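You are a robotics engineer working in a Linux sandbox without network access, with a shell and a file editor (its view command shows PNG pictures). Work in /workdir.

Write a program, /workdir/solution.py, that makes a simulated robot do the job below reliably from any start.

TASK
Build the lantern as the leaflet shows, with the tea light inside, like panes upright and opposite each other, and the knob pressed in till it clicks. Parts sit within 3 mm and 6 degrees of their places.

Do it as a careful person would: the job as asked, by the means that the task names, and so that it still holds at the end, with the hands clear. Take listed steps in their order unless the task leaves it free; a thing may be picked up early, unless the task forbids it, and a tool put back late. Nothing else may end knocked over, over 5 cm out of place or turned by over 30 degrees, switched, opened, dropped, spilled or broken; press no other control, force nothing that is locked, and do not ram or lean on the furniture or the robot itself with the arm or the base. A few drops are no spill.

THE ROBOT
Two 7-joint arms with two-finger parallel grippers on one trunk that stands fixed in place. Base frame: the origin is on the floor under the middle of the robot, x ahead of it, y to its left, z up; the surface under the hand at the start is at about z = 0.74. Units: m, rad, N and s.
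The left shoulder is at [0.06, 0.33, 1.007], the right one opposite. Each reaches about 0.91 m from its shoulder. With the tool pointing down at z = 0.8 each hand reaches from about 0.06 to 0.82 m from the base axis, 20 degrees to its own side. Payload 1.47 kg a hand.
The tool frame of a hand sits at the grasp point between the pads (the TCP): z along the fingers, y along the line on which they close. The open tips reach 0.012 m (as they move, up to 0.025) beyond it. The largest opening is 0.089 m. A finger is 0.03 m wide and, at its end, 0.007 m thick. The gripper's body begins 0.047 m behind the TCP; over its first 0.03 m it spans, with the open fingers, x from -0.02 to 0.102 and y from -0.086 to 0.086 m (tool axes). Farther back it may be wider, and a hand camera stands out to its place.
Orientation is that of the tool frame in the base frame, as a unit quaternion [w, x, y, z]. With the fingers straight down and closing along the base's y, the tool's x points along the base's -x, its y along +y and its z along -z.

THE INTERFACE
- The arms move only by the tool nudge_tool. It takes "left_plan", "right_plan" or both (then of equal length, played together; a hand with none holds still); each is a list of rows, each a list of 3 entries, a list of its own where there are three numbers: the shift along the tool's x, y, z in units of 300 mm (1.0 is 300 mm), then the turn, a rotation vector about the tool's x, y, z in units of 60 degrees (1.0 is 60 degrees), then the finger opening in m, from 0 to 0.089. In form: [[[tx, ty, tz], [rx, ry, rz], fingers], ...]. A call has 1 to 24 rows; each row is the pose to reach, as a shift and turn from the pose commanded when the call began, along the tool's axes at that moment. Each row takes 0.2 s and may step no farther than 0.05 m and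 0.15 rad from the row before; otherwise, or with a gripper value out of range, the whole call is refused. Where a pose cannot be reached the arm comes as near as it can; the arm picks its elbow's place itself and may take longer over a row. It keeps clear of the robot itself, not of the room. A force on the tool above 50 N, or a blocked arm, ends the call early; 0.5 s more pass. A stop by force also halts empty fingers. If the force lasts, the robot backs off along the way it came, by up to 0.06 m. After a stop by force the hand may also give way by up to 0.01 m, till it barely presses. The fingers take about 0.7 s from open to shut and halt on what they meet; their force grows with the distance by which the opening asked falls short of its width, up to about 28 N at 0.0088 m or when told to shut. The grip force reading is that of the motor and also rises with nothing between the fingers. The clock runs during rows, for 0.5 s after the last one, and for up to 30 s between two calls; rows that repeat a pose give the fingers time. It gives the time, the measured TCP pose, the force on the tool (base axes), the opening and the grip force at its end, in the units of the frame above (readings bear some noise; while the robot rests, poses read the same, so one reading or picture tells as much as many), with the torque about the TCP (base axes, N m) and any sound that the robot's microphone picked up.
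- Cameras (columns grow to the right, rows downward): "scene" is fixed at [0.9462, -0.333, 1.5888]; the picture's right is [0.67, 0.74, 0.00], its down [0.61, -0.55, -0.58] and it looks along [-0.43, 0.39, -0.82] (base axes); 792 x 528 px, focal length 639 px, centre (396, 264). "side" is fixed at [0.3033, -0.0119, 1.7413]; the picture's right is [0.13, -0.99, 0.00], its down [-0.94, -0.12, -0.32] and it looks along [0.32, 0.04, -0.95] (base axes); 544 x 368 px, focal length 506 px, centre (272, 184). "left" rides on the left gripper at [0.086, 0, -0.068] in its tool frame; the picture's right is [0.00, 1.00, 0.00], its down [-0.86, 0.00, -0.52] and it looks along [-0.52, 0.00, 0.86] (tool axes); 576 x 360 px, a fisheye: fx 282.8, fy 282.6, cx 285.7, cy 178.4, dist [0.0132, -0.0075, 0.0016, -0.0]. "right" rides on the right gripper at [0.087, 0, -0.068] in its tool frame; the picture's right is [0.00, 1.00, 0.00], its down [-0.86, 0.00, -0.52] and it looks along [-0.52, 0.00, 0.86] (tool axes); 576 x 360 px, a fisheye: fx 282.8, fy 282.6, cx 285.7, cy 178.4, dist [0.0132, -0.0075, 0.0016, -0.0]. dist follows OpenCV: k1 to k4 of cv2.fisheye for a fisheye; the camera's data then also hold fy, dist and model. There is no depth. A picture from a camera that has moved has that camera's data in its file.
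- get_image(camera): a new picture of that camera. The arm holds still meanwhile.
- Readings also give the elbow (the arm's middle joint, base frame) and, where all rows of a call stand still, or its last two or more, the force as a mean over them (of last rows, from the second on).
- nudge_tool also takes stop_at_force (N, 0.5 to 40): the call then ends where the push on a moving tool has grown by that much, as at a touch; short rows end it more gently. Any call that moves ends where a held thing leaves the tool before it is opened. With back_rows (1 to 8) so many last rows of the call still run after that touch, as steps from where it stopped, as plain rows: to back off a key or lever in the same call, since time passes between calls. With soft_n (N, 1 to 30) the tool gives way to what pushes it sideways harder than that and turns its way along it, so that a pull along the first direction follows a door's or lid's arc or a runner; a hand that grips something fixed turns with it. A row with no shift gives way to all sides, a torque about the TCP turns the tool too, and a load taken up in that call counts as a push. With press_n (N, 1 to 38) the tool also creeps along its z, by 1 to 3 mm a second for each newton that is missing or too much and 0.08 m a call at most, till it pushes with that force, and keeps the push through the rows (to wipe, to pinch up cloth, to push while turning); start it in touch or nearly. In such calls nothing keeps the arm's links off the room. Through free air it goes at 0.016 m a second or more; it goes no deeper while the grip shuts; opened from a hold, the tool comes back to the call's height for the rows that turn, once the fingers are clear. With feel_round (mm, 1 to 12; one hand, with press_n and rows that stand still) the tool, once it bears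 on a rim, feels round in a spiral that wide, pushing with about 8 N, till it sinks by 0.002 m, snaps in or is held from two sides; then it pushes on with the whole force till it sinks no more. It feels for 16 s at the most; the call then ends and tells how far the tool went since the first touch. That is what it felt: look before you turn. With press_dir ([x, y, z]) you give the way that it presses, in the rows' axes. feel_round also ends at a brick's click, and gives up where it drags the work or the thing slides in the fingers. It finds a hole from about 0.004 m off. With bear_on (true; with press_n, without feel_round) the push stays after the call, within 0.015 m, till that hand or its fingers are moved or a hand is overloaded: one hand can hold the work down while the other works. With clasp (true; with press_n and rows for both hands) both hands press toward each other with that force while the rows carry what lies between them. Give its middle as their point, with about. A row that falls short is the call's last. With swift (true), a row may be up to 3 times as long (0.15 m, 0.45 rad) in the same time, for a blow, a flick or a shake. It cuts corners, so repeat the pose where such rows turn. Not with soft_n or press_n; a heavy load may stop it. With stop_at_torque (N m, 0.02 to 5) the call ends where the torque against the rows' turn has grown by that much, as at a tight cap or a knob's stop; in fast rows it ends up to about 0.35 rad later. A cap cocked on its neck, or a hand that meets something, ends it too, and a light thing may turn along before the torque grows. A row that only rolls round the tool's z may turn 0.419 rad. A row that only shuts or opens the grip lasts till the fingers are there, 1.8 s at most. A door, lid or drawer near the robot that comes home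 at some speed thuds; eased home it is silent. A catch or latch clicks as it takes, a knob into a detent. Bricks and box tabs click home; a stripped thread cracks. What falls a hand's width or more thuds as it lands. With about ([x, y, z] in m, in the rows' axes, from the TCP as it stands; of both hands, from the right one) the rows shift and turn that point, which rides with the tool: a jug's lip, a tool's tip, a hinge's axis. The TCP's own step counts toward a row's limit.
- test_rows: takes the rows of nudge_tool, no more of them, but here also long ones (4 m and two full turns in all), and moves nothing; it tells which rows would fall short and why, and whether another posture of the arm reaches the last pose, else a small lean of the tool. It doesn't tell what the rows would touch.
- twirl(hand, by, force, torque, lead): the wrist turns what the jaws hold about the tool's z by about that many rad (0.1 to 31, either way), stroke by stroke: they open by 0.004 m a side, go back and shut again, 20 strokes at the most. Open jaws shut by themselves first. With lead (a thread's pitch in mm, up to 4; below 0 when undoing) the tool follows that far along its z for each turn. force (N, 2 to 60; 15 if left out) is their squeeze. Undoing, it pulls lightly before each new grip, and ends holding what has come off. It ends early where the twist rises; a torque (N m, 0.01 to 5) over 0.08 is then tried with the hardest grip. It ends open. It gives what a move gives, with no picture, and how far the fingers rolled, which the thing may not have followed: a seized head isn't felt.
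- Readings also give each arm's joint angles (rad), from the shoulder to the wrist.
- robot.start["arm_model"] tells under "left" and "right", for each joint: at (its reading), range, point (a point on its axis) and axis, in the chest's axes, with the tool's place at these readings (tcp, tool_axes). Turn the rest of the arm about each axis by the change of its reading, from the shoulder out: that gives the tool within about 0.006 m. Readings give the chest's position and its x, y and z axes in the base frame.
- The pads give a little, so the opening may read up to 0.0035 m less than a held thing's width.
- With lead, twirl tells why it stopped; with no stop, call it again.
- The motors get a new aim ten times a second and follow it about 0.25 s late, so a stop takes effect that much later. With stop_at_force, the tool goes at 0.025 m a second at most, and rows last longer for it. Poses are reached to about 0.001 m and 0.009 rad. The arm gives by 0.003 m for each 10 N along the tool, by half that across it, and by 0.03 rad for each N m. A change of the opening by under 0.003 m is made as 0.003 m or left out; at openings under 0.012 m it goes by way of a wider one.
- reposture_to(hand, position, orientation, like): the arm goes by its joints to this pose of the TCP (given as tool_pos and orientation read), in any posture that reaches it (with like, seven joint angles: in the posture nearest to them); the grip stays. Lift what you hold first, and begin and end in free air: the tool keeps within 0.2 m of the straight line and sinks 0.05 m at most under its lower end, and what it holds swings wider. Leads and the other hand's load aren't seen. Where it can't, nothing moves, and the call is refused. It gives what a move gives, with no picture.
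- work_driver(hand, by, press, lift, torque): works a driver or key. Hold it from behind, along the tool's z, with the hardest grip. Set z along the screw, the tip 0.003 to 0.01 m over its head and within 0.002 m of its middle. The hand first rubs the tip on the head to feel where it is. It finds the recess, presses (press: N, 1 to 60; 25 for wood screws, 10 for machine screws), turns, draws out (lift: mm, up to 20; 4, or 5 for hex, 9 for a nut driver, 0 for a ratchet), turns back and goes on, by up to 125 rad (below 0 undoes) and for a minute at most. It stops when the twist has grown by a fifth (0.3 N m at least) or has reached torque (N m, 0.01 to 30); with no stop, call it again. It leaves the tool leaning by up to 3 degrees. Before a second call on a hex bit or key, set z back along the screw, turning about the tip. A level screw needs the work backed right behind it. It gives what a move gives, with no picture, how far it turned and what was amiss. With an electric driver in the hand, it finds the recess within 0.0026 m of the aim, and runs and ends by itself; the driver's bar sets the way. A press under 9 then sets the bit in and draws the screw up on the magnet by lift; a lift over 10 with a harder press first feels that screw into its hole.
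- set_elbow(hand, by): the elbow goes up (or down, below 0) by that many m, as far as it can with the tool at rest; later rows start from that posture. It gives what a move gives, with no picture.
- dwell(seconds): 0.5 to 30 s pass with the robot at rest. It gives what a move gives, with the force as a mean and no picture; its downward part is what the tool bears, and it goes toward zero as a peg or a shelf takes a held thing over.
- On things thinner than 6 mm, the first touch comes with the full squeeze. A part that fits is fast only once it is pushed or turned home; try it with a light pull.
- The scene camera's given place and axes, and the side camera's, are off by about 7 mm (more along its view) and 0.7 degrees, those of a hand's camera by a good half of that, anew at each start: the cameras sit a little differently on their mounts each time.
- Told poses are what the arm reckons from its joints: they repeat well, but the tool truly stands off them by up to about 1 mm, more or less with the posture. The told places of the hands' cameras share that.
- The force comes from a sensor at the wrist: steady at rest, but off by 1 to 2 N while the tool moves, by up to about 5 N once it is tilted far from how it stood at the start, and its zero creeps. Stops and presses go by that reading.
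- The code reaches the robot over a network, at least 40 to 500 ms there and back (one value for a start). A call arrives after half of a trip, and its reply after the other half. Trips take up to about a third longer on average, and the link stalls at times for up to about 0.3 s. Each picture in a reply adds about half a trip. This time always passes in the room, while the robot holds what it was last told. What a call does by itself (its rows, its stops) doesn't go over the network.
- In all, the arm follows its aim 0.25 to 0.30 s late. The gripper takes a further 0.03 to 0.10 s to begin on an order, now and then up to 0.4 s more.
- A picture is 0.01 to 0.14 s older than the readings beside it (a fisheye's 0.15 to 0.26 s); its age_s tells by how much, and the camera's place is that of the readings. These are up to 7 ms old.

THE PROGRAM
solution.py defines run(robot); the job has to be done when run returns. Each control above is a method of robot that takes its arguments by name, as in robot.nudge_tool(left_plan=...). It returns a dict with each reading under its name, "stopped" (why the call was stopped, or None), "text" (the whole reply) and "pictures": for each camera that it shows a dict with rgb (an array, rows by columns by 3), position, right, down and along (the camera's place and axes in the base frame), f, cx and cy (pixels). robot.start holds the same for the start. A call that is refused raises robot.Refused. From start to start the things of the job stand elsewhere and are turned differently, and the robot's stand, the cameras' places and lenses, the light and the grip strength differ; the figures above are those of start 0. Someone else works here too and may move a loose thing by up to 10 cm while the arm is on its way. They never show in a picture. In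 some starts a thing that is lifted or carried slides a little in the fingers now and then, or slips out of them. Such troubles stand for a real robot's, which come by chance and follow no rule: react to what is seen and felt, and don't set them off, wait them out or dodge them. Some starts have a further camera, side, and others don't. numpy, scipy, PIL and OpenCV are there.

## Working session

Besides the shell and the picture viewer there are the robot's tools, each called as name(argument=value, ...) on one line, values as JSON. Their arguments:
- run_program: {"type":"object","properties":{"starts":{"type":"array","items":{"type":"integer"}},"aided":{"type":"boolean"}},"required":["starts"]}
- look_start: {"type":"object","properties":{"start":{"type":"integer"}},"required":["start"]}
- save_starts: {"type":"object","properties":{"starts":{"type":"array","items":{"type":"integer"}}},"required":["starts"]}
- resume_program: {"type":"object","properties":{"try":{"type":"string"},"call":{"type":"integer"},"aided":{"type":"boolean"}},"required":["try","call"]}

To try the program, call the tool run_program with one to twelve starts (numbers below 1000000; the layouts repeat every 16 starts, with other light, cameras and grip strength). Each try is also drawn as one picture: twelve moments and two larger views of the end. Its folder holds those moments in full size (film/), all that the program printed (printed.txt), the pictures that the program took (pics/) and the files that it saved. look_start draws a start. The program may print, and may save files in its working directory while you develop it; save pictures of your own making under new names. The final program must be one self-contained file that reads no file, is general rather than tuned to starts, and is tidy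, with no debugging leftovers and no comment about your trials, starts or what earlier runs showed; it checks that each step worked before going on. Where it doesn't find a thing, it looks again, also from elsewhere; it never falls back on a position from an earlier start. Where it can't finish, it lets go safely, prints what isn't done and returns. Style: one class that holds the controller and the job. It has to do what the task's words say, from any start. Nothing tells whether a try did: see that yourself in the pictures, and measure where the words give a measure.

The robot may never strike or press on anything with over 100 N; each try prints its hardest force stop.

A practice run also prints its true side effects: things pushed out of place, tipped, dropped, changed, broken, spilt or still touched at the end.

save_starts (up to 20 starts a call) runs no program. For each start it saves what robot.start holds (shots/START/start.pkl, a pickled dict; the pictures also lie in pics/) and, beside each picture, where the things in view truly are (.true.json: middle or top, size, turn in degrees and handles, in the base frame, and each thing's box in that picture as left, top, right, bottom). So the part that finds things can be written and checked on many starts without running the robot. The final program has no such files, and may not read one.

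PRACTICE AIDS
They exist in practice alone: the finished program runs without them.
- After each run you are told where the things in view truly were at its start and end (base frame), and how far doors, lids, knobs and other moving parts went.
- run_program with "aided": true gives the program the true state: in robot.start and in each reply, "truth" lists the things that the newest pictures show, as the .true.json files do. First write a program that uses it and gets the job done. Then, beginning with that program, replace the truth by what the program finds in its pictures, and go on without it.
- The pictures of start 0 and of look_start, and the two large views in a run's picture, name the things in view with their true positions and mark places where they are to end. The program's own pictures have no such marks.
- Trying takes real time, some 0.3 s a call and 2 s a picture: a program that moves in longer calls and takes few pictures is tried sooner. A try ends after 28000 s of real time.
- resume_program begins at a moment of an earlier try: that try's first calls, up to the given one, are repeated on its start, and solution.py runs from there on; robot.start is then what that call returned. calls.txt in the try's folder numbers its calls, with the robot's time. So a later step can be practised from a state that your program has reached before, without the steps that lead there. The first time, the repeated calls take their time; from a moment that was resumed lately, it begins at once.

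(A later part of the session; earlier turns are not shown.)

```bash
cd /workdir && cat src/50_class.py
```

```text
class LanternBuilder:
    """Drives the robot through the leaflet. A step that goes wrong raises RuntimeError and is begun afresh."""

    def __init__(self, robot):
        self.robot, self.reading = robot, robot.start
        self.arms = {hand: arm_of(robot.start, hand) for hand in HANDS}
        self.aim = {hand: self.tool(hand) for hand in HANDS}
        self.jaws = {hand: min(89.0, self.width(hand)) for hand in HANDS}
        self.mount = {hand: np.eye(4) for hand in HANDS}
        self.held, self.errand, self.dice = dict.fromkeys(HANDS), None, np.random.default_rng(0)
        self.things, self.base, self.focus = [], None, None
        self.calibrated = self.surveyed = self.settled = self.clicked = self.finished = False
        self.slots = [Record(kind=name, pose=where, part=None) for name, where in LEAFLET]

    # ---- Readings and motion

    def tool(self, hand):
        result = pose(np.array(self.reading[hand + '_tool_pos']) * 1000)
        result[:3, :3] = Rotation.from_quat(np.roll(self.reading[hand + '_orientation'], -1)).as_matrix()
        return result

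    def width(self, hand):
        return self.reading[hand + '_width'] * 1000

    def joints(self, hand):
        return np.array(self.reading[hand + '_joint angles'])

    def note(self, hand, reading, goal):
        """Takes in the reply to a move. Returns whether the hand got to its goal."""
        self.reading = reading
        self.clicked |= 'snap' in reading['text'] or 'click' in reading['text']
        error = inv(goal) @ self.tool(hand)
        arrived = not reading['stopped'] and norm(error[:3, 3]) < 4 and norm(turn_of(error)) < 2.5
        self.aim[hand] = goal @ pose(error[:3, 3] / 2, turn_of(error) / 2) if arrived else self.tool(hand)
        for side, part in self.held.items():
            if part is not None:
                part.pose = self.tool(side) @ part.grip
                self.focus = part.pose[:2, 3]
                if self.width(side) < max(part.width - 6, part.width / 3):
                    self.held[side], self.things = None, self.scenery(part)
                    raise RuntimeError(f'the {part.kind} slipped out of the fingers')
        return arrived

    def follow(self, hand, way, **options):
        """Leads a hand through a list of poses. Returns whether it got to the last."""
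        for first in range(0, len(way), 24):
            rows = inv(self.aim[hand]) @ np.array(way[first:first + 24])
            plan = [[(row[:3, 3] / 300).tolist(), (turn_of(row) / 60).tolist(), self.jaws[hand] / 1000] for row in rows]
            reading = self.robot.nudge_tool(**{hand + '_plan': plan}, **options)
            if not self.note(hand, reading, self.aim[hand] @ rows[-1]):
                return False
        return True

    def line(self, start, goal, step):
        turn, shift = turn_of(inv(start) @ goal), (goal - start)[:3, 3]
        count = int(max(norm(shift) / step, norm(turn) / 6)) + 1
        return [pose(shift * share) @ start @ pose(turn=turn * share) for share in np.arange(1, count + 1) / count]

    def straight(self, hand, goal, step=15, **options):
        way = self.line(self.aim[hand], goal, step)
        return self.follow(hand, way + way[-1:] * (not options), **options)

    def set_jaws(self, hand, opening):
        self.jaws[hand] = float(opening)
        self.follow(hand, [self.aim[hand]] * 3)

    # ---- Keeping clear

    def scenery(self, without=None):
        return [thing for thing in self.things if thing is not without]

    def obstacles(self, hand, without=None):
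        other = other_hand(hand)
        return [thing for thing in self.scenery(without) if thing is not self.held[hand]] + gripper(
            self.tool(other), self.width(other))

    def clearance(self, hand, tool, opening):
        part = self.held[hand]
        load = [Record(shape=part.shape, pose=tool @ part.grip)] if part else []
        return gap_between(gripper(tool, self.width(hand) if part else opening) + load, self.obstacles(hand))

    def elbow_room(self, hand, joints, drop=0):
        """For rows of joint angles: the gap to the other arm, also when that has sunk by drop."""
        other = other_hand(hand)
        theirs = limbs(self.arms[other], self.joints(other)[None])[0]
        theirs, own = np.vstack([theirs - (0, 0, drop * share, 0) for share in (0, 0.5, 1)]), limbs(self.arms[hand], joints)[:, :, None]
        return (norm(own[..., :3] - theirs[:, :3], axis=-1) - own[..., 3] - theirs[:, 3]).min((1, 2))

    def route(self, hand, goal):
        """The lowest clear way to a pose, as tool poses; None if there is none."""
        arm, start, now = self.arms[hand], self.tool(hand), self.joints(hand)
        ends = np.r_[solve(arm, goal[None]), solve_from(arm, goal[None], now[None])]
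        costs = np.nan_to_num(strain(ends) + 2 * abs(ends - now).max(1), nan=1e9)
        opening = max(self.width(hand), self.jaws[hand])
        tight = [(tool[:3, 3], self.clearance(hand, tool, opening) - 2) for tool in (start, goal)]
        spill = 25 + max(overreach(gripper(tool, opening)) for tool in (start, goal))
        room = min(5, self.elbow_room(hand, now[None])[0] - 5)

        def clear(tool):
            margin = min(25, *[gap + 0.25 * norm(tool[:3, 3] - at) for at, gap in tight])
            return self.clearance(hand, tool, opening) >= margin and overreach(gripper(tool, opening)) < spill

        for aside, end in itertools.product((0, 120, 240), ends[np.argsort(costs)][np.sort(costs) < 1e9]):
            for level in min(start[2, 3], goal[2, 3]) + np.array([0, 20, 45, 75, 110, 160, 220, 290]):
                stops = [now, self.aloft(arm, start, now, level, aside), self.aloft(arm, goal, end, level, aside), end]
                if np.isnan(stops).any():
                    continue
                joints = np.vstack([np.linspace(a, b, int(abs(b - a).max() / 0.01) + 2) for a, b in zip(stops, stops[1:])])
                way = forward(arm, joints)[0]
                if self.elbow_room(hand, joints[::4]).min() > room and all(map(clear, thinned(way, 24, 6))):
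                    return thinned(way, 45, 8) + [goal, goal]
        return None

    def aloft(self, arm, tool, joints, level, aside):
        """The posture for a pose raised to a level, moved aside towards the arm's own side and drawn into reach."""
        shoulder = arm.points[0]
        shift = (0, np.clip(shoulder[1] - tool[1, 3], -aside, aside), max(0, level - tool[2, 3]))
        if not any(shift):
            return joints
        inward = unit((shoulder - tool[:3, 3]) * (1, 1, 0))
        trials = np.array([pose(inward * pull + shift) @ tool for pull in range(0, 150, 15)])
        found = solve_from(arm, trials, np.tile(joints, (len(trials), 1)))
        return found[np.isnan(found[:, 0]).argmin()]

    def reach(self, hand, goals):
        """Goes to the first of some poses that has a clear way. Returns whether it got to one."""
        for _ in range(3):
            way = next(filter(None, (self.route(hand, goal) for goal in goals)), None)
            if way is None or self.follow(hand, way):
                return way is not None
            if self.reading['stopped']:
                raise RuntimeError(f'the {hand} hand was held up on its way')
        return False

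    def travel(self, hand, goal):
        if not self.reach(hand, [goal]):
            raise RuntimeError(f'the {hand} hand has no clear way')

    def resting_pose(self, hand):
        side = 1 if hand == 'left' else -1
        return downward(180 + 60 * side, 0, (370, 540 * side, TABLE + 320))

    def park(self, hand):
        """Takes an empty hand out of the way; if the other one bars its way, that goes first."""
        for side in (hand, other_hand(hand), hand):
            if self.held[hand] is None and self.held[side] is None and not self.parked(hand):
                self.reach(side, [self.resting_pose(side)])

    def parked(self, hand):
        return norm((self.tool(hand) - self.resting_pose(hand))[:3, 3]) < 20

    def withdraw(self):
        """Frees the empty hands from whatever they are close to, and parks them."""
        for hand in HANDS:
            if self.held[hand] is None and self.clearance(hand, self.tool(hand), self.width(hand)) < 12:
                self.set_jaws(hand, min(89, self.width(hand) + 8))
                self.straight(hand, raised(10) @ self.aim[hand] @ raised(-40), 8)
        for hand in HANDS:
            self.park(hand)

    def unfold(self, hand):
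        """Takes an arm that is high above the table to its resting pose, with the elbow up and the wrist untwisted."""
        goal = self.resting_pose(hand)
        with contextlib.suppress(self.robot.Refused):
            self.note(hand, self.robot.reposture_to(
                hand=hand, position=(goal[:3, 3] / 1000).tolist(), like=solve(self.arms[hand], goal[None])[0].tolist(),
                orientation=np.roll(Rotation.from_matrix(goal[:3, :3]).as_quat(), 1).tolist()), goal)

    # ---- Looking

    def look(self, hand):
        picture = self.robot.get_image(camera=hand)['pictures'][hand]
        told = pose(np.array(picture['position']) * 1000)
        told[:3, :3] = Rotation.from_matrix(np.array([picture[k] for k in ('right', 'down', 'along')]).T).as_matrix()
        view = Record(hand=hand, told=told, pose=told @ self.mount[hand], lens=np.r_[picture['dist'][::-1], 1],
                      focal=np.array([picture['f'], picture['fy']]), centre=np.array([picture['cx'], picture['cy']]),
                      rig=[piece for side in HANDS for piece in gripper(self.tool(side), self.width(side), side != hand)])
        read_colours(view, picture['rgb'])
        return view

    def vantages(self, hand, target, span, pitches=(12, 0, -14), views=(), subject=None, across=(0, 0, 0), floor=0, drop=0):
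        """The best few tool poses from which the camera sees a point from about a range.

        It looks from other sides than the views did, and square to the direction across. The subject is in
        plain sight. The hand is no lower than floor, and leaves the other hand room to sink by drop.
        """
        tools = np.array([downward(yaw, pitch, target) @ pose((-86, 0, 68) - np.array([-0.42, 0, 0.91]) * span * factor)
                          for yaw in range(0, 360, 20) for pitch in pitches for factor in (1, 1.25)])
        postures, eyes = solve(self.arms[hand], tools), tools[:, :3] @ (86, 0, -68, 1)
        costs = strain(postures) + 9 * abs(postures - self.joints(hand)).max(1) + 40 * np.log(norm(eyes - target, axis=1))
        costs += 70 * (unit((eyes - target) * (1, 1, 0)) @ across) ** 2
        room = self.elbow_room(hand, np.nan_to_num(postures), drop)
        costs += np.where(room < 15, np.nan, 0.7 * np.maximum(0, 70 - room))
        for view in views:
            apart = np.degrees(np.arccos(np.clip(unit(eyes - target) @ unit(view.pose[:3, 3] - target), -1, 1)))
            costs += 1.5 * np.maximum(0, 45 - apart)
        for k in np.flatnonzero(np.isfinite(costs)):
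            if tools[k, 2, 3] < floor or self.clearance(hand, tools[k], 89) < 30 or overreach(gripper(tools[k], 89)) > 5:
                costs[k] = np.nan
            elif subject is not None:
                rays = moved(subject.pose, subject.shape.skin[:80]) - eyes[k]
                hidden = cast(self.obstacles(hand, subject), eyes[k], unit(rays))[0] < norm(rays, axis=1) - 2
                weights = np.exp(-norm(rays + eyes[k] - target, axis=1) / 30)
                costs[k] += 120 * hidden @ weights / weights.sum()
        return tools[np.argsort(costs)[:min(6, np.isfinite(costs).sum())]]

    def observe(self, hand, target, spans, views=(), **wishes):
        """The given views and new pictures of a point, from one range after another."""
        views, self.jaws[hand] = list(views), 89.0
        for span in spans:
            if self.reach(hand, self.vantages(hand, target, span, views=views, **wishes)):
                views.append(self.look(hand))
        return views

    def inspect(self, hand, thing, spans=(190, 190), views=()):
        across = thing.pose[:3, :3] @ (0.8 * thing.kind.endswith('pane'), 0, 0.8 * (thing.kind == 'post'))
        return self.observe(hand, moved(thing.pose, thing.shape.middle), spans, views, subject=thing, across=across)

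    def stretch(self, hand, point):
        return norm(point[..., :2] - self.arms[hand].points[0, :2], axis=-1)

    def free_hand(self, point):
        """The empty hand that is nearest to a point, with the other one out of its way."""
        hand = min(HANDS, key=lambda side: (self.held[side] is not None, self.stretch(side, point)))
        self.park(other_hand(hand))
        return hand

    def overview(self, places, spans):
        """Pictures of places on the table from high above."""
        targets = [np.array([x, y, TABLE]) for x, y in places]
        return [view for at in targets for view in self.observe(self.free_hand(at), at, spans, floor=TABLE + min(spans) - 130)]

    def new_thing(self, name, where, doubt):
        return Record(kind=name, shape=SHAPES[name], pose=where, doubt=doubt)

    def measure(self, thing, views, reaches=(5, 3, 2), doubt=None):
        """Refines a thing's pose. Returns how well it then agrees with the views, from 0 to 1."""
        views = [view for view in views if norm((view.pose - thing.pose)[:3, 3]) < 560]
        support = fit([thing], self.things, views, thing.doubt if doubt is None else doubt, reaches)
        return support * min(1, filling(thing, self.scenery(thing), views)[0] / (0.4 if thing.kind == 'tea light' else 0.65))

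    def overlaps(self, thing):
        points = moved(thing.pose, thing.shape.skin[:200])
        return any((distance(other.shape, moved(inv(other.pose), points)) < (3 if other.kind == thing.kind else -1)).mean() > 0.25
                   for other in self.things)

    def hunches(self, name):
        """Poses at which a thing would be in its slot, or in a row with or under the posts and panes found so far."""
        poses = [self.base.pose @ slot.pose for slot in self.open_slots() if self.base and slot.kind == name]
        for thing in self.things:
            upright = thing.pose[2, 2] > 0.99
            if upright and thing.kind == 'post' and name == 'post block':
                poses += [levelled(thing.pose, TABLE) @ yawed(turn) @ pose((shift, 0, 0))
                          for turn in (0, 90) for shift in range(-104, 105, 52)]
            if upright and thing.kind.endswith('pane') and name == 'pane block':
                poses += [levelled(thing.pose, TABLE) @ yawed(90, (0, shift, 0)) for shift in range(-75, 76, 50)]
            if upright and thing.kind.endswith('pane') and name.endswith('pane'):
                poses += [levelled(thing.pose, TABLE + 5) @ pose((0, shift, 0)) for shift in range(-150, 151, 50)]
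        return np.reshape(poses, (-1, 4, 4))

    def search(self, name, families, views, least):
        """Adds those things of a kind that show in the views. Each family holds likely poses and the doubt about them."""
        form, found = SHAPES[name], []
        for poses, doubt in families:
            for other in self.things:
                if other.kind in (name, 'frame', 'base') and len(poses):
                    middles = moved(inv(other.pose), poses[:, :3, :3] @ form.middle + poses[:, :3, 3])
                    poses = poses[distance(other.shape, middles) > (8 if other.kind == name or doubt != ANY_WAY else 0)]
            for where in best_poses(form, poses[:2500], views, self.missing(name) + 2, np.minimum(doubt, (2, 2, 2, 5, 5, 5))):
                thing = self.new_thing(name, where, doubt)
                found.append((self.measure(thing, views, (4, 2.5, 2)) - 0.06 * (doubt == ANY_WAY), thing))
        for agreement, thing in sorted(found, key=lambda entry: -entry[0]):
            if self.missing(name) > 0 and agreement > least and not self.overlaps(thing):
                self.things.append(thing)

    def missing(self, name):
        return KINDS[name].count - sum(thing.kind == name for thing in self.things)

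    def wanted(self):
        return [name for name, spec in KINDS.items() if spec.rests and self.missing(name) > 0]

    def take_stock(self, views):
        """Searches for all things that are not known: as they were laid out and, after a mishap, in any attitude."""
        known = list(self.things)
        space = carve(views, known, 200 if known else 132)
        for least in (0.3, 0.36, 0.45):
            for name in self.wanted():
                spec, lean = KINDS[name], 2 if name.endswith(' pane') or name == 'knob' else 0.3
                doubt = (3, 3, 0.5, lean, lean, 8)
                self.search(name, [(self.hunches(name), doubt)], views, least)
                if self.missing(name) > 0:
                    anyhow = [spec.fallen, [(turn, None) for turn, _ in spec.rests + spec.fallen], TUMBLED] * bool(known and spec.fallen)
                    self.search(name, [(propose(space, SHAPES[name], spec.rests), doubt)]
                                + [(propose(space, SHAPES[name], attitudes), ANY_WAY) for attitudes in anyhow], views, least)
            for thing in [thing for thing in self.things if not among(thing, known)][::-1]:
                if self.measure(thing, views, (4, 2.5, 2)) < 0.45:
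                    self.things = self.scenery(thing)
        for frame in self.loose('frame'):
            if abs(frame.pose[2, 3] - TABLE - 14) < 3 and not among(frame, known):
                self.things = [thing for thing in self.things if thing.kind != 'frame rest']
                self.things.append(self.new_thing('frame rest', raised(-14) @ frame.pose, None))

    def loose(self, name):
        return [thing for thing in self.things if thing.kind == name and not among(thing, self.lantern()[1:])]

    def confirm_loose(self, views):
        """Forgets the loose things that should show in the views and don't."""
        for thing in [thing for thing in self.things if thing.doubt and not among(thing, self.lantern() + list(self.held.values()))]:
            trial, others = Record(**vars(thing)), self.scenery(thing)
            if filling(thing, others, [view for view in views if norm((view.pose - thing.pose)[:3, 3]) < 480])[1] > 0.4:
                self.things = others
                if self.measure(trial, views) > 0.4:
                    self.things.append(thing)
                    thing.pose = thing.pose if norm((trial.pose - thing.pose)[:3, 3]) < 2 else trial.pose

    def find_lantern(self, views):
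        """Measures the lantern anew; if it has been moved, finds its base and takes the parts on it along."""
        group, before = self.lantern(), self.base.pose
        shown = filling(self.base, self.things, views)[1]
        if shown < 0.1 or fit(group, self.things, views, (3, 3, 0.3, 0.1, 0.1, 3)) > 0.45:
            return
        self.things = [thing for thing in self.things if not among(thing, group)]
        poses = propose(carve(views, self.things, 15), SHAPES['base'], KINDS['base'].rests)
        found = [before]
        for where in best_poses(SHAPES['base'], poses[norm((poses - before)[:, :3, 3], axis=1) < 140][:2500], views, 3, (3, 3, 0, 0, 0, 3)):
            found.append(min((where @ yawed(turn) for turn in QUARTERS), key=lambda trial: norm(turn_of(inv(before) @ trial))))
        self.things, marks = self.things + group, []
        for where in found:
            carry(group, where)
            marks.append((fit(group, self.things, views, (3, 3, 0.3, 0.1, 0.1, 3)), self.base.pose))
        carry(group, max(marks, key=lambda mark: mark[0])[1])

    def survey(self):
        """Brings the list of things up to date: looks where it last worked, then over ever more of the table."""
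        self.withdraw()
        sweeps = [([(x + self.dice.uniform(-15, 15), y) for y in (450, 250, 50, -300, -100)], (400, 400)) for x in (600, 440, 730)]
        views = []
        for places, spans in [([self.focus], (400, 330, 330, 330, 400))] * (self.focus is not None) + sweeps:
            views = views[-14:] + self.overview(places, spans)
            if not self.calibrated:
                self.calibrate(views)
            if self.base is not None:
                self.find_lantern(views)
                self.confirm_lantern(views)
            self.confirm_loose(views)
            self.take_stock(views)
            self.base = next((thing for thing in self.things if thing.kind == 'base'), None)
            if not self.wanted():
                break
        if self.base is None:
            raise RuntimeError('the base is not to be seen')
        self.surveyed = True

    def lantern(self):
        return [self.base] + [slot.part for slot in self.slots if slot.part is not None]

    def calibrate(self, views):
        """Finds how each camera really sits on its hand, from pictures of the base."""
        space = carve(views, [], 15)
        poses = propose(space, SHAPES['base'], KINDS['base'].rests)[:2500]
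        cells = ((poses[:, :3, 3] + (0, 0, 12) - space.low) / space.step).round().astype(int)
        solid = space.agreement[np.ravel_multi_index(cells.T, space.size, mode='clip'), LIGHT] > 0.4
        found = best_poses(SHAPES['base'], poses[solid], views, 3, (3, 3, 0, 0, 0, 3))
        if not found:
            raise RuntimeError('the base is not to be seen')
        base = self.new_thing('base', found[0], None)
        for hand in HANDS[::-1]:
            self.park(other_hand(hand))
            close = self.observe(hand, moved(base.pose, (0, 0, 14)), (300, 240, 280, 240, 240), floor=TABLE + 175)
            mount, far = np.eye(4), [view for view in views if view.hand == hand]
            if len(close) < 3 or fit([base], [], close, (8, 8, 0.3, 0.1, 0.1, 4), (14, 9, 5, 3, 2, 2), mount=mount) < 0.75:
                raise RuntimeError('the pictures of the base disagree')
            for view in far:
                view.pose = view.told @ mount
            fit([base], [], close + far, (8, 8, 0.3, 0.1, 0.1, 4), (8, 5, 3, 2, 2), mount=mount)
            self.mount[hand] = mount
            views += close[::2]
        self.calibrated = True
```

```bash
cd /workdir && cat src/30_vision.py src/40_arm.py
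```

```text
FINGER = shape((slab(30, 7, -19, 0, (0, 3.5)), BLACK, BLACK), (slab(30, 12.5, -43, -19, (0, 6.25)), BLACK, BLACK),
               (slab(30, 16, -43, -42, (0, 8)) + slab(30, 43, -70, -62, (0, 21.5)), BLACK, BLACK))
PALM = shape((slab(42, 104, -80, -47), BLACK, BLACK), (slab(84, 116, -160, -75, corner=20), BLACK, BLACK),
             (slab(32, 50, -135, -80, (-50, 0)), BLACK, BLACK), (lathed((52, -300), (52, -160), sides=8), BLACK, BLACK))
CAMERA = shape((slab(84, 70, -115, -47, (62, 0)), BLACK, BLACK))


def gripper(tool, opening, camera=True):
    finger = pose((0, opening / 2, finger_tip(opening)))
    pieces = [(FINGER, tool @ finger), (FINGER, tool @ yawed(180) @ finger), (PALM, tool)] + [(CAMERA, tool)] * camera
    return [Record(shape=form, pose=where) for form, where in pieces]


def sigmoid(x):
    return 1 / (1 + np.exp(-np.clip(x, -30, 30)))


def read_colours(view, rgb):
    """Gives a view its picture, balanced on the table's colour, and each pixel's likeness to each material."""
    height, width = rgb.shape[:2]
    eye = view.pose[:3, 3]
    rays = rays_of(view, np.stack(np.mgrid[1:height:3, 1:width:3][::-1], -1))
    hidden = np.isfinite(cast(view.rig, eye, rays.reshape(-1, 3))[0]).reshape(rays.shape[:2])
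    hidden |= rays @ view.pose[:3, 2] < 0.5
    ground = eye + rays * ((TABLE - eye[2]) / np.minimum(rays[..., 2:], -0.01))
    smooth = cv2.GaussianBlur(rgb.astype(np.float32), (0, 0), 0.8) + 0.5
    logs = np.log(smooth[1::3, 1::3])
    chroma, tint = logs[..., ::2] - logs[..., 1:2], np.array([0.02, -0.1])
    bare = ~hidden & (logs[..., 1] > np.percentile(logs[..., 1], 90) - 0.9)
    near = bare & (abs(ground[..., 0] - 570) < 200) & (abs(ground[..., 1]) < 600)
    for window in (0.11, 0.05, 0.03):
        alike = norm(chroma - tint, axis=-1) < window
        alike &= near if (near & alike).sum() > 300 else bare
        tint = np.median(chroma[alike], 0) if alike.any() else tint
    table = np.exp((np.median(logs[..., 1][alike]) if alike.any() else 5) + np.insert(tint, 1, 0)).astype(np.float32)
    view.image = rgb / table
    view.hidden = cv2.resize(ndimage.binary_dilation(hidden).astype(np.uint8), (width, height)) > 0
    logs = np.log(smooth / table + 0.05)
    level = logs[..., 1]
    r, b = logs[..., 0] - level, logs[..., 2] - level
    red, green = sigmoid((r + 0.55 * b - 0.27) / 0.025), sigmoid((-r - 0.15 * b - 0.07) / 0.015)
    brass = sigmoid((-b - 0.39) / 0.03) * sigmoid((level + 0.95) / 0.08) * (1 - green)
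    wood = sigmoid((r - 0.3 * b - 0.125) / 0.018) * (1 - red) * (1 - green) * (1 - brass)
    pale = sigmoid((level - 3 * b - 3.45 * r + 0.48) / 0.08)
    black = sigmoid((-level - 1.75) / 0.12)
    plain = np.clip(1 - wood - red - green - brass, 0, 1) * sigmoid((level + 1) / 0.1)
    weight = cv2.resize(plain, None, fx=0.25, fy=0.25, interpolation=cv2.INTER_AREA) + 1e-4
    around = cv2.GaussianBlur(weight * cv2.resize(level, weight.shape[::-1]), (0, 0), 7) / cv2.GaussianBlur(weight, (0, 0), 7)
    white = plain * sigmoid((level - cv2.resize(around, (width, height)) + 3 * (r + b) - 0.14) / 0.05)
    view.belief = np.stack([wood * pale, wood * (1 - pale) * (1 - black), red, green, white, brass, plain, black], -1)


def in_picture(view, pixels, margin=4):
    return ((pixels > margin) & (pixels < np.array(view.image.shape[1::-1]) - 1 - margin)).all(-1)


def look_up(table, pixels, *channel):
    columns = np.clip(pixels[..., 0].round().astype(int), 0, table.shape[1] - 1)
    return table[(np.clip(pixels[..., 1].round().astype(int), 0, table.shape[0] - 1), columns, *channel)]


def expected_edges(view, thing, scenery):
    """The edge samples of a thing that part two materials in a view: points, normals and the two colours."""
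    eye, edges = view.pose[:3, 3], thing.shape.edges
    sight = moved(inv(thing.pose), eye) - edges[:, :3]
    first, second = (sight * edges[:, 6:9]).sum(1) > 0, (sight * edges[:, 9:12]).sum(1) > 0
    edges = edges[(first != second) | (first & (edges[:, 12] != edges[:, 13]))]
    points = moved(thing.pose, edges[:, :3])
    pixels = project(view, points)
    along = project(view, moved(thing.pose, edges[:, :3] + 0.2 * edges[:, 3:6])) - pixels
    keep = in_picture(view, pixels, 6)
    points, pixels, normals = points[keep], pixels[keep], unit(along[keep])[:, ::-1] * (1, -1)
    probes = pixels[:, None] + np.array([0, -2.0, -0.5, 0.5, 2.0])[:, None] * normals[:, None]
    depth, colour = (a.reshape(-1, 5) for a in cast(scenery + view.rig, eye, rays_of(view, probes).reshape(-1, 3)))
    keep = ((depth[:, 0] > norm(points - eye, axis=1) - 0.7) & (colour[:, 1] == colour[:, 2])
            & (colour[:, 3] == colour[:, 4]) & (colour[:, 2] != colour[:, 3]) & (colour[:, 2:4].min(1) < PLAIN))
    return points[keep], normals[keep], colour[keep, 2:4]


def trace_edges(view, pixels, normals, colours, reach):
    """Seeks each edge along its normal: the offset in pixels, its likeness to the one expected, its bright side."""
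    steps = np.arange(-reach - 2, reach + 2.1, 0.5)
    line = pixels[:, None] + steps[:, None] * normals[:, None]
    profile = sum(sample(view.image, line + k * normals[:, None, ::-1] * (1, -1)) for k in (-1, 0, 1)) / 3
    slope = ndimage.gaussian_filter1d(profile, 1.3, axis=1, order=1, mode='nearest')
    strength = norm(slope, axis=2)
    before, after = (look_up(view.belief, line, colours[:, k:k + 1]) for k in (0, 1))
    known = colours < PLAIN
    likeness = np.maximum((before[:, :-8] - before[:, 8:]) * known[:, :1], (after[:, 8:] - after[:, :-8]) * known[:, 1:])
    middle = strength[:, 4:-4]
    peaks = (middle >= strength[:, 3:-5]) & (middle >= strength[:, 5:-3])
    score = np.clip(likeness, 0, 1) * peaks * np.sqrt(middle) * np.exp(-0.5 * (steps[4:-4] / (reach + 1)) ** 2)
    rows, best = np.arange(len(pixels)), score.argmax(1)
    a, b, c = (strength[rows, best + k] for k in (3, 4, 5))
    offset = steps[best + 4] + 0.25 * np.clip((a - c) / np.minimum(a - 2 * b + c, -1e-9), -1, 1)
    return offset, (likeness * peaks)[rows, best], np.sign(slope[rows, best + 4].sum(1))


def fit(group, scenery, views, spread, reaches=(6, 3, 2), axes=None, mount=None):
    """Moves a group of things as one until their edges lie on those in the views.

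    spread is the doubt about the present pose: shifts and turns in the given axes. With mount, the
    camera's seat on the hand is adjusted as well. Returns the share of edge samples that agree.
    """
    if axes is None:
        axes = pose(moved(group[0].pose, group[0].shape.middle))
    scenery = group + [thing for thing in scenery if not among(thing, group)]
    starts = [inv(axes) @ thing.pose for thing in group]
    stiffness = 1 / np.r_[spread, 0.3, (4, 4, 8, 0.8, 0.8, 0.8) if mount is not None else [1e-6] * 6] ** 2
    state, support = np.zeros(13), 0.0
    for reach in reaches:
        centre, marks = axes @ pose(state[:3], state[3:6]), []
        for view in views:
            found = [expected_edges(view, thing, scenery) for thing in group]
            points, normals, colours = (np.concatenate(column) for column in zip(*found))
            if len(points) > 3:
                pixels = project(view, points)
                offset, likeness, bright = trace_edges(view, pixels, normals, colours, reach)
                marks.append((view, moved(inv(centre), points), normals, (pixels * normals).sum(1) + offset,
                              np.clip(likeness * 2 - 0.3, 0, 1), bright))
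        if not marks:
            return 0.0
        for scale in np.geomspace(reach / 2, reach / 5, 4):
            matrix, vector, agree = np.diag(stiffness), -stiffness * state, []
            for view, local, normals, seen, trust, bright in marks:
                points = moved(centre, local)
                across = (project(view, points + 0.1 * np.eye(4, 3, -1)[:, None]) * normals).sum(2)
                miss, gradient = seen - across[0] - state[6] * bright, (across[1:] - across[0]).T / 0.1
                levers = [np.radians(np.cross(points - about[:3, 3], gradient)) for about in (centre, view.pose)]
                rows = np.c_[gradient @ axes[:3, :3], levers[0] @ axes[:3, :3], bright,
                             -gradient @ view.pose[:3, :3], -levers[1] @ view.pose[:3, :3]]
                weight = trust / (1 + (miss / scale) ** 2) ** 1.5 * min(1, 25 / len(miss)) / 0.2 ** 2
                matrix += rows.T @ (rows * weight[:, None])
                vector += rows.T @ (miss * weight)
                agree.append((trust > 0.3) & (abs(miss) < 1.1))
            state += np.linalg.solve(matrix, vector)
            centre, support = axes @ pose(state[:3], state[3:6]), np.concatenate(agree)
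            for view in views if mount is not None else ():
                view.pose = view.told @ mount @ pose(state[7:10], state[10:])
        for thing, start in zip(group, starts):
            thing.pose = centre @ start
    if mount is not None:
        mount[:] = mount @ pose(state[7:10], state[10:])
    return support.sum() / (len(support) + 4)


def visible(view, points, scenery):
    sight = points - view.pose[:3, 3]
    return in_picture(view, project(view, points)) & (
        cast(scenery + view.rig, view.pose[:3, 3], unit(sight))[0] > norm(sight, axis=1) - 1)


def filling(thing, scenery, views):
    """The share of a thing's visible skin that has the colour it should have, and how much of its skin shows in all."""
    chosen = np.flatnonzero(thing.shape.tints < PLAIN)[:250]
    points, total, count = moved(thing.pose, thing.shape.skin[chosen]), 0.0, 1.0
    for view in views:
        facing = -(unit(points - view.pose[:3, 3]) * (thing.shape.normals[chosen] @ thing.pose[:3, :3].T)).sum(1)
        weight = np.clip(facing, 0, 1) * visible(view, points, scenery + [thing])
        total += weight @ look_up(view.belief, project(view, points), thing.shape.tints[chosen])
        count += weight.sum()
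    return total / count, count / len(chosen)


def carve(views, known, height, step=4.0):
    """For each material and each cell over the table that the known things don't hide: how well all views agree on it."""
    low, high = (340, -560, TABLE + 2), (860, 660, TABLE + height)
    cells = np.stack(np.meshgrid(*[np.arange(a, b, step, np.float32) for a, b in zip(low, high)], indexing='ij'), -1)
    points = cells.reshape(-1, 3)
    total, count = np.zeros((len(points), PLAIN), np.float32), np.zeros(len(points), np.float32)
    for view in views:
        shown = np.stack([cv2.dilate(view.belief[..., k], np.ones((3, 3))) for k in range(PLAIN)], -1)
        evidence = np.log(np.minimum(shown + 0.2 * (1 - view.belief[..., PLAIN:BLACK]) + 0.02, 1))
        rays = rays_of(view, 3.0 * np.stack(np.indices(view.hidden[::3, ::3].shape)[::-1], -1))
        depth = ndimage.minimum_filter(cast(known, view.pose[:3, 3], rays.reshape(-1, 3))[0].reshape(rays.shape[:2]), 2)
        ranges = norm(points - view.pose[:3, 3], axis=1)
        near = np.flatnonzero(ranges < 600)
        pixels = project(view, points[near])
        seen = in_picture(view, pixels, 1) & ~look_up(view.hidden, pixels) & (ranges[near] < look_up(depth, pixels / 3))
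        total[near[seen]] += look_up(evidence, pixels[seen])
        count[near[seen]] += 1
    agreement = np.exp(total / np.maximum(count, 1)[:, None]) * (count[:, None] >= 2)
    return Record(points=points, agreement=agreement, size=np.array(cells.shape[:3]), low=np.array(low), step=step)


def outline_scores(form, poses, views):
    """For many poses of a shape: how well its outline parts its own colour from the rest in the views."""
    probes, total, count = form.probes, 0.0, 25.0
    colours = probes[:, 15].astype(int)
    for view in views:
        eye = np.einsum('hji,hj->hi', poses[:, :3, :3], view.pose[:3, 3] - poses[:, :3, 3])
        first, second = (eye @ n.T > (n * probes[:, 6:9]).sum(1) for n in (probes[:, 9:12], probes[:, 12:15]))
        rows, columns = np.nonzero(np.where(probes[:, 16] > 0, first, first != second) & (norm(eye, axis=1) < 620)[:, None])
        inner, outer = (project(view, (probes[:, k:k + 3] @ poses[:, :3, :3].transpose(0, 2, 1))[rows, columns]
                                + poses[rows, :3, 3]) for k in (0, 3))
        seen = in_picture(view, outer, 1) & ~look_up(view.hidden, inner)
        own = look_up(view.belief, inner, colours[columns])
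        total += np.bincount(rows, seen * own * (1 - 0.9 * look_up(view.belief, outer, colours[columns])), len(poses))
        count += np.bincount(rows, seen, len(poses))
    return total / count


def propose(space, form, attitudes):
    """Poses at which a shape lies within carved space; attitudes are (turn, height of its origin or None)."""
    tints = [tint for tint in np.unique(form.tints)[::-1] if tint < PLAIN]
    strides = np.array([space.size[1] * space.size[2], space.size[2], 1])
    seeds = np.flatnonzero(space.agreement[:, tints[0]] > 0.3)
    cells, poses, scores = np.stack(np.unravel_index(seeds, space.size), 1), [np.zeros((0, 4, 4))], [[]]
    for turn, height in attitudes:
        skin, shown = moved(turn, form.skin), form.normals @ turn[2, :3] > -0.5
        own = np.flatnonzero(shown & (form.tints == tints[0]))
        crown = own[norm((skin[own] - (*skin.mean(0)[:2], skin[own, 2].max() - 7)) * (0.1, 0.1, 1), axis=1).argmin()]
        inner = np.concatenate([np.flatnonzero(shown & (form.tints == tint))[:50 // len(tints)] for tint in tints])
        origins = space.points[seeds] - skin[crown]
        if height is None:
            chosen = np.flatnonzero(origins[:, 2] + skin[:, 2].min() > TABLE - 5)
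            chosen = chosen[::len(chosen) * len(attitudes) // 600000 + 1]
        else:
            chosen = np.flatnonzero(abs(origins[:, 2] - height) <= space.step / 2)
            origins[:, 2] = height
        at = cells[chosen, None] + ((skin[inner] - skin[crown]) / space.step).round().astype(int)
        score = space.agreement[np.clip(at, 0, space.size - 1) @ strides, form.tints[inner]].mean(1)
        poses.append(np.tile(turn, ((score > 0.25).sum(), 1, 1)))
        poses[-1][:, :3, 3] = origins[chosen[score > 0.25]]
        scores.append(score[score > 0.25])
    scores = np.concatenate(scores)
    return np.concatenate(poses)[np.argsort(-scores - 0.25 * np.random.default_rng(0).random(len(scores)))[:20000]]


def best_poses(form, poses, views, count, jitter):
    """The few distinct poses that suit the views best, each improved by random trials of the given size."""
    draw, scores, result = np.random.default_rng(0), outline_scores(form, poses, views), []
    middles = poses[:, :3, :3] @ form.middle + poses[:, :3, 3]
    while len(result) < count and len(scores) and scores.max() > 0.08:
        best = poses[scores.argmax()]
        scores[norm(middles - moved(best, form.middle), axis=1) < 14] = 0
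        for size in (1, 0.7, 0.4):
            steps = np.r_[np.zeros((1, 6)), draw.normal(size=(50, 6))] * jitter * size
            trials, middle = np.tile(np.eye(4), (len(steps), 1, 1)), pose(moved(best, form.middle))
            trials[:, :3, :3], trials[:, :3, 3] = Rotation.from_rotvec(steps[:, 3:], degrees=True).as_matrix(), steps[:, :3]
            trials = middle @ trials @ inv(middle) @ best
            marks = outline_scores(form, trials, views)
            best = trials[marks.argmax()]
        result.append((marks.max(), best))
    return [best for _, best in sorted(result, key=lambda entry: -entry[0])]


def groove_turn(post, scenery, views):
    """The turn about a post's length that brings its own x and y onto its two grooved faces, and how sure that is."""
    across, heights, marks = np.arange(-6.5, 6.6, 0.5), np.arange(8, 100, 4.0), np.zeros(4)
    face = np.stack(np.broadcast_arrays(9.0, across, heights[:, None]), -1)
    for view, side in itertools.product(views, range(4)):
        frame = post.pose @ yawed(90 * side)
        points = moved(frame, face)
        sight = moved(inv(frame), view.pose[:3, 3]) - (9, 0, 70)
        clear = visible(view, points[:, 3::10].reshape(-1, 3), scenery).reshape(len(heights), -1).all(1)
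        pixels = project(view, points[clear])
        if clear.sum() >= 8 and sight[0] > 0.15 * norm(sight):
            profile = np.log(np.maximum(sample(view.image, pixels), 0) + 0.05)
            flanks = profile[:, :5].mean(1, keepdims=True) + profile[:, -5:].mean(1, keepdims=True)
            stripe = norm(np.median(profile[:, 8:-8] - flanks / 2, 0), axis=1).max()
            width = norm(pixels[:, -1] - pixels[:, 0], axis=1).mean()
            marks[side] += np.clip(np.log(stripe / 0.25 + 1e-3), -1, 1) * min(1, width / 16) ** 2
    pairs = marks + np.roll(marks, -1)
    return 90 * pairs.argmax(), pairs.max() - np.sort(pairs)[-2]


def upside_down(pane, scenery, views):
    """Whether a pane's motif points down. Star and tree are both open beside their foot and solid beside their tip."""
    marks = []
    for height in (36, 68):
        points = moved(pane.pose, [(x, 0, z) for x in (-10.5, -9.5, 9.5, 10.5) for z in (height - 0.7, height + 0.7)])
        marks.append(sum(np.mean(visible(view, points, scenery) * (look_up(view.belief, project(view, points), pane.shape.tints[0]) - 0.5))
                         * abs(unit(view.pose[:3, 3] - points[0]) @ pane.pose[:3, 1]) for view in views))
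    return marks[0] > marks[1] + 0.15


def arm_of(start, hand):
    """The arm's kinematic chain in the base frame."""
    model, chest = start['arm_model'][hand], pose(np.array(start['chest position']) * 1000)
    chest[:3, :3] = np.array(start['chest axes']).T
    tool = pose(np.array(model['tcp']) * 1000)
    tool[:3, :3] = Rotation.from_matrix(np.array(model['tool_axes']).T).as_matrix()
    return Record(at=np.array(model['at']), limits=np.array(model['range']), tool=chest @ tool,
                  points=moved(chest, np.array(model['point']) * 1000), axes=unit(np.array(model['axis']) @ chest[:3, :3].T))


def forward(arm, joints):
    """Tool poses, joint places and joint axes for rows of joint angles."""
    turn, shift, points, axes = np.tile(np.eye(3), (len(joints), 1, 1)), 0, [], []
    for k in range(7):
        points.append(turn @ arm.points[k] + shift)
        axes.append(turn @ arm.axes[k])
        cross, angle = np.cross(np.eye(3), arm.axes[k]), (joints[:, k] - arm.at[k])[:, None, None]
        turn = turn @ (np.eye(3) + np.sin(angle) * cross + (1 - np.cos(angle)) * (cross @ cross))
        shift = points[-1] - turn @ arm.points[k]
    tools = np.tile(np.eye(4), (len(joints), 1, 1))
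    tools[:, :3, :3], tools[:, :3, 3] = turn @ arm.tool[:3, :3], turn @ arm.tool[:3, 3] + shift
    return tools, np.stack(points, 1), np.stack(axes, 1)


def limbs(arm, joints):
    """For rows of joint angles: balls (x, y, z, radius) that fill the arm, the hand and its camera."""
    tools, points, axes = forward(arm, joints)
    knots = np.stack([points[:, 0], points[:, 2], points[:, 3], points[:, 4] + 342 * axes[:, 4], points[:, 4],
                      points[:, 6] + 97 * axes[:, 6], points[:, 6], tools[:, :3] @ (0, 0, -90, 1),
                      tools[:, :3] @ (86, 0, -75, 1), tools[:, :3, 3]], 1)
    radii = np.broadcast_to(np.array([85, 85, 85, 75, 75, 70, 55, 55, 35, 25])[:, None], (len(joints), 10, 1))
    return ndimage.zoom(np.concatenate([knots, radii], 2), (1, 4.6, 1), order=1)


def solve_from(arm, goals, joints):
    """Joint angles for tool poses, sought from the given ones; rows are NaN where a pose is out of easy reach."""
    joints, ease = joints.copy(), np.array([1, 1, 0.05, 1, 0.6, 1, 1])
    for _ in range(22):
        tools, points, axes = forward(arm, joints)
        miss = np.c_[(goals - tools)[:, :3, 3] / 300,
                     np.radians(turn_of(goals[:, :3, :3] @ tools[:, :3, :3].transpose(0, 2, 1)))]
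        rates = np.concatenate([np.cross(axes, tools[:, None, :3, 3] - points) / 300, axes], 2) * ease[:, None]
        step = ease * (rates @ np.linalg.solve(rates.transpose(0, 2, 1) @ rates + 3e-4 * np.eye(6), miss[..., None]))[..., 0]
        joints += step / np.maximum(1, abs(step).max(1, keepdims=True) / 0.4)
        joints[:, 3] = np.maximum(joints[:, 3], 0.5)
    good = (norm(miss, axis=1) < 0.003) & (joints[:, 3] > 0.62)
    good &= ((joints > arm.limits[:, 0] + 0.12) & (joints < arm.limits[:, 1] - 0.12)).all(1)
    return np.where(good[:, None], joints, np.nan)


def solve(arm, goals):
    """Joint angles for tool poses with the elbow up, trying a few postures in turn."""
    result = np.full((len(goals), 7), np.nan)
    outward = goals[:, :3, 3] - 200 * goals[:, :3, 2] - arm.points[0]
    for swivel, wrist in ((0, 0), (0, 1.1), (0, -1.1), (0.6, 0), (-0.6, 0)):
        todo = np.flatnonzero(np.isnan(result[:, 0]) & (norm(outward, axis=1) < 790))
        if len(todo):
            joints = np.tile([0, 0.3, swivel, 1.7, wrist, 1.0, 0], (len(todo), 1))
            joints[:, 0] = np.arctan2(outward[todo, 1], outward[todo, 0]) * np.sign(arm.axes[0, 2]) - swivel
            tools, _, axes = forward(arm, joints)
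            twist = Rotation.from_matrix(goals[todo, :3, :3] @ tools[:, :3, :3].transpose(0, 2, 1)).as_quat(True)
            joints[:, 6] = 2 * np.arctan2((twist[:, :3] * axes[:, 6]).sum(1), twist[:, 3])
            result[todo] = solve_from(arm, goals[todo], joints)
    return result


def strain(joints):
    """The cost of postures: stretched, twisted or near the end of the wrist's turn."""
    return (25 * np.maximum(0, 0.95 - joints[..., 3]) + 5 * abs(joints[..., 2]) + 3 * abs(joints[..., 4])
            + 15 * np.maximum(0, abs(joints[..., 6]) - 2.5))


def downward(yaw, pitch=0, at=(0, 0, 0)):
    """A tool pose with the fingers down; at yaw 0 its camera is on the robot's side."""
    return yawed(yaw, at) @ pose(turn=(0, 180 + pitch, 0))


def lean_of(tools):
    return np.degrees(np.arccos(np.clip(-tools[..., 2, 2], -1, 1)))


def thinned(way, shift, turn):
    """Poses picked from a dense way, with steps up to the given sizes, and shorter ones near its ends."""
    left = np.cumsum(np.r_[0, norm(np.diff(way[::-1, :3, 3], axis=0), axis=1)])[::-1]
    picked = [way[0]]
    for before, tool, rest in zip(way, way[1:], left[1:]):
        longest = min(shift, 12 + 0.4 * min(rest, left[0] - rest))
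        if norm((tool - picked[-1])[:3, 3]) > longest or norm(turn_of(inv(tool) @ picked[-1])) > turn:
            picked.append(before)
    return picked[1:] + [way[-1]]


def gap_between(pieces, obstacles, limit=30.0):
    """The least distance from some things to the table and to other things."""
    gap = limit
    for piece in pieces:
        form, centre = piece.shape, moved(piece.pose, piece.shape.middle)
        if centre[2] - form.radius < TABLE + gap:
            gap = min(gap, (form.skin @ piece.pose[2, :3]).min() + piece.pose[2, 3] - TABLE)
        for other in obstacles:
            if norm(moved(other.pose, other.shape.middle) - centre) < form.radius + other.shape.radius + gap:
                points = moved(inv(piece.pose) @ other.pose, other.shape.skin)
                points = points[((points > form.low - limit) & (points < form.high + limit)).all(1)]
                gap = min(gap, distance(form, points).min()) if len(points) else gap
    return gap


def overreach(pieces):
    """How far things reach into the back of the table, where the leaflet and the boxes stand."""
    points = np.vstack([moved(piece.pose, piece.shape.skin[:150]) for piece in pieces])
    return max(0, (points[:, 0] - 770 - 0.35 * (points[:, 2] - TABLE))[points[:, 2] < TABLE + 290].max(initial=0))
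```

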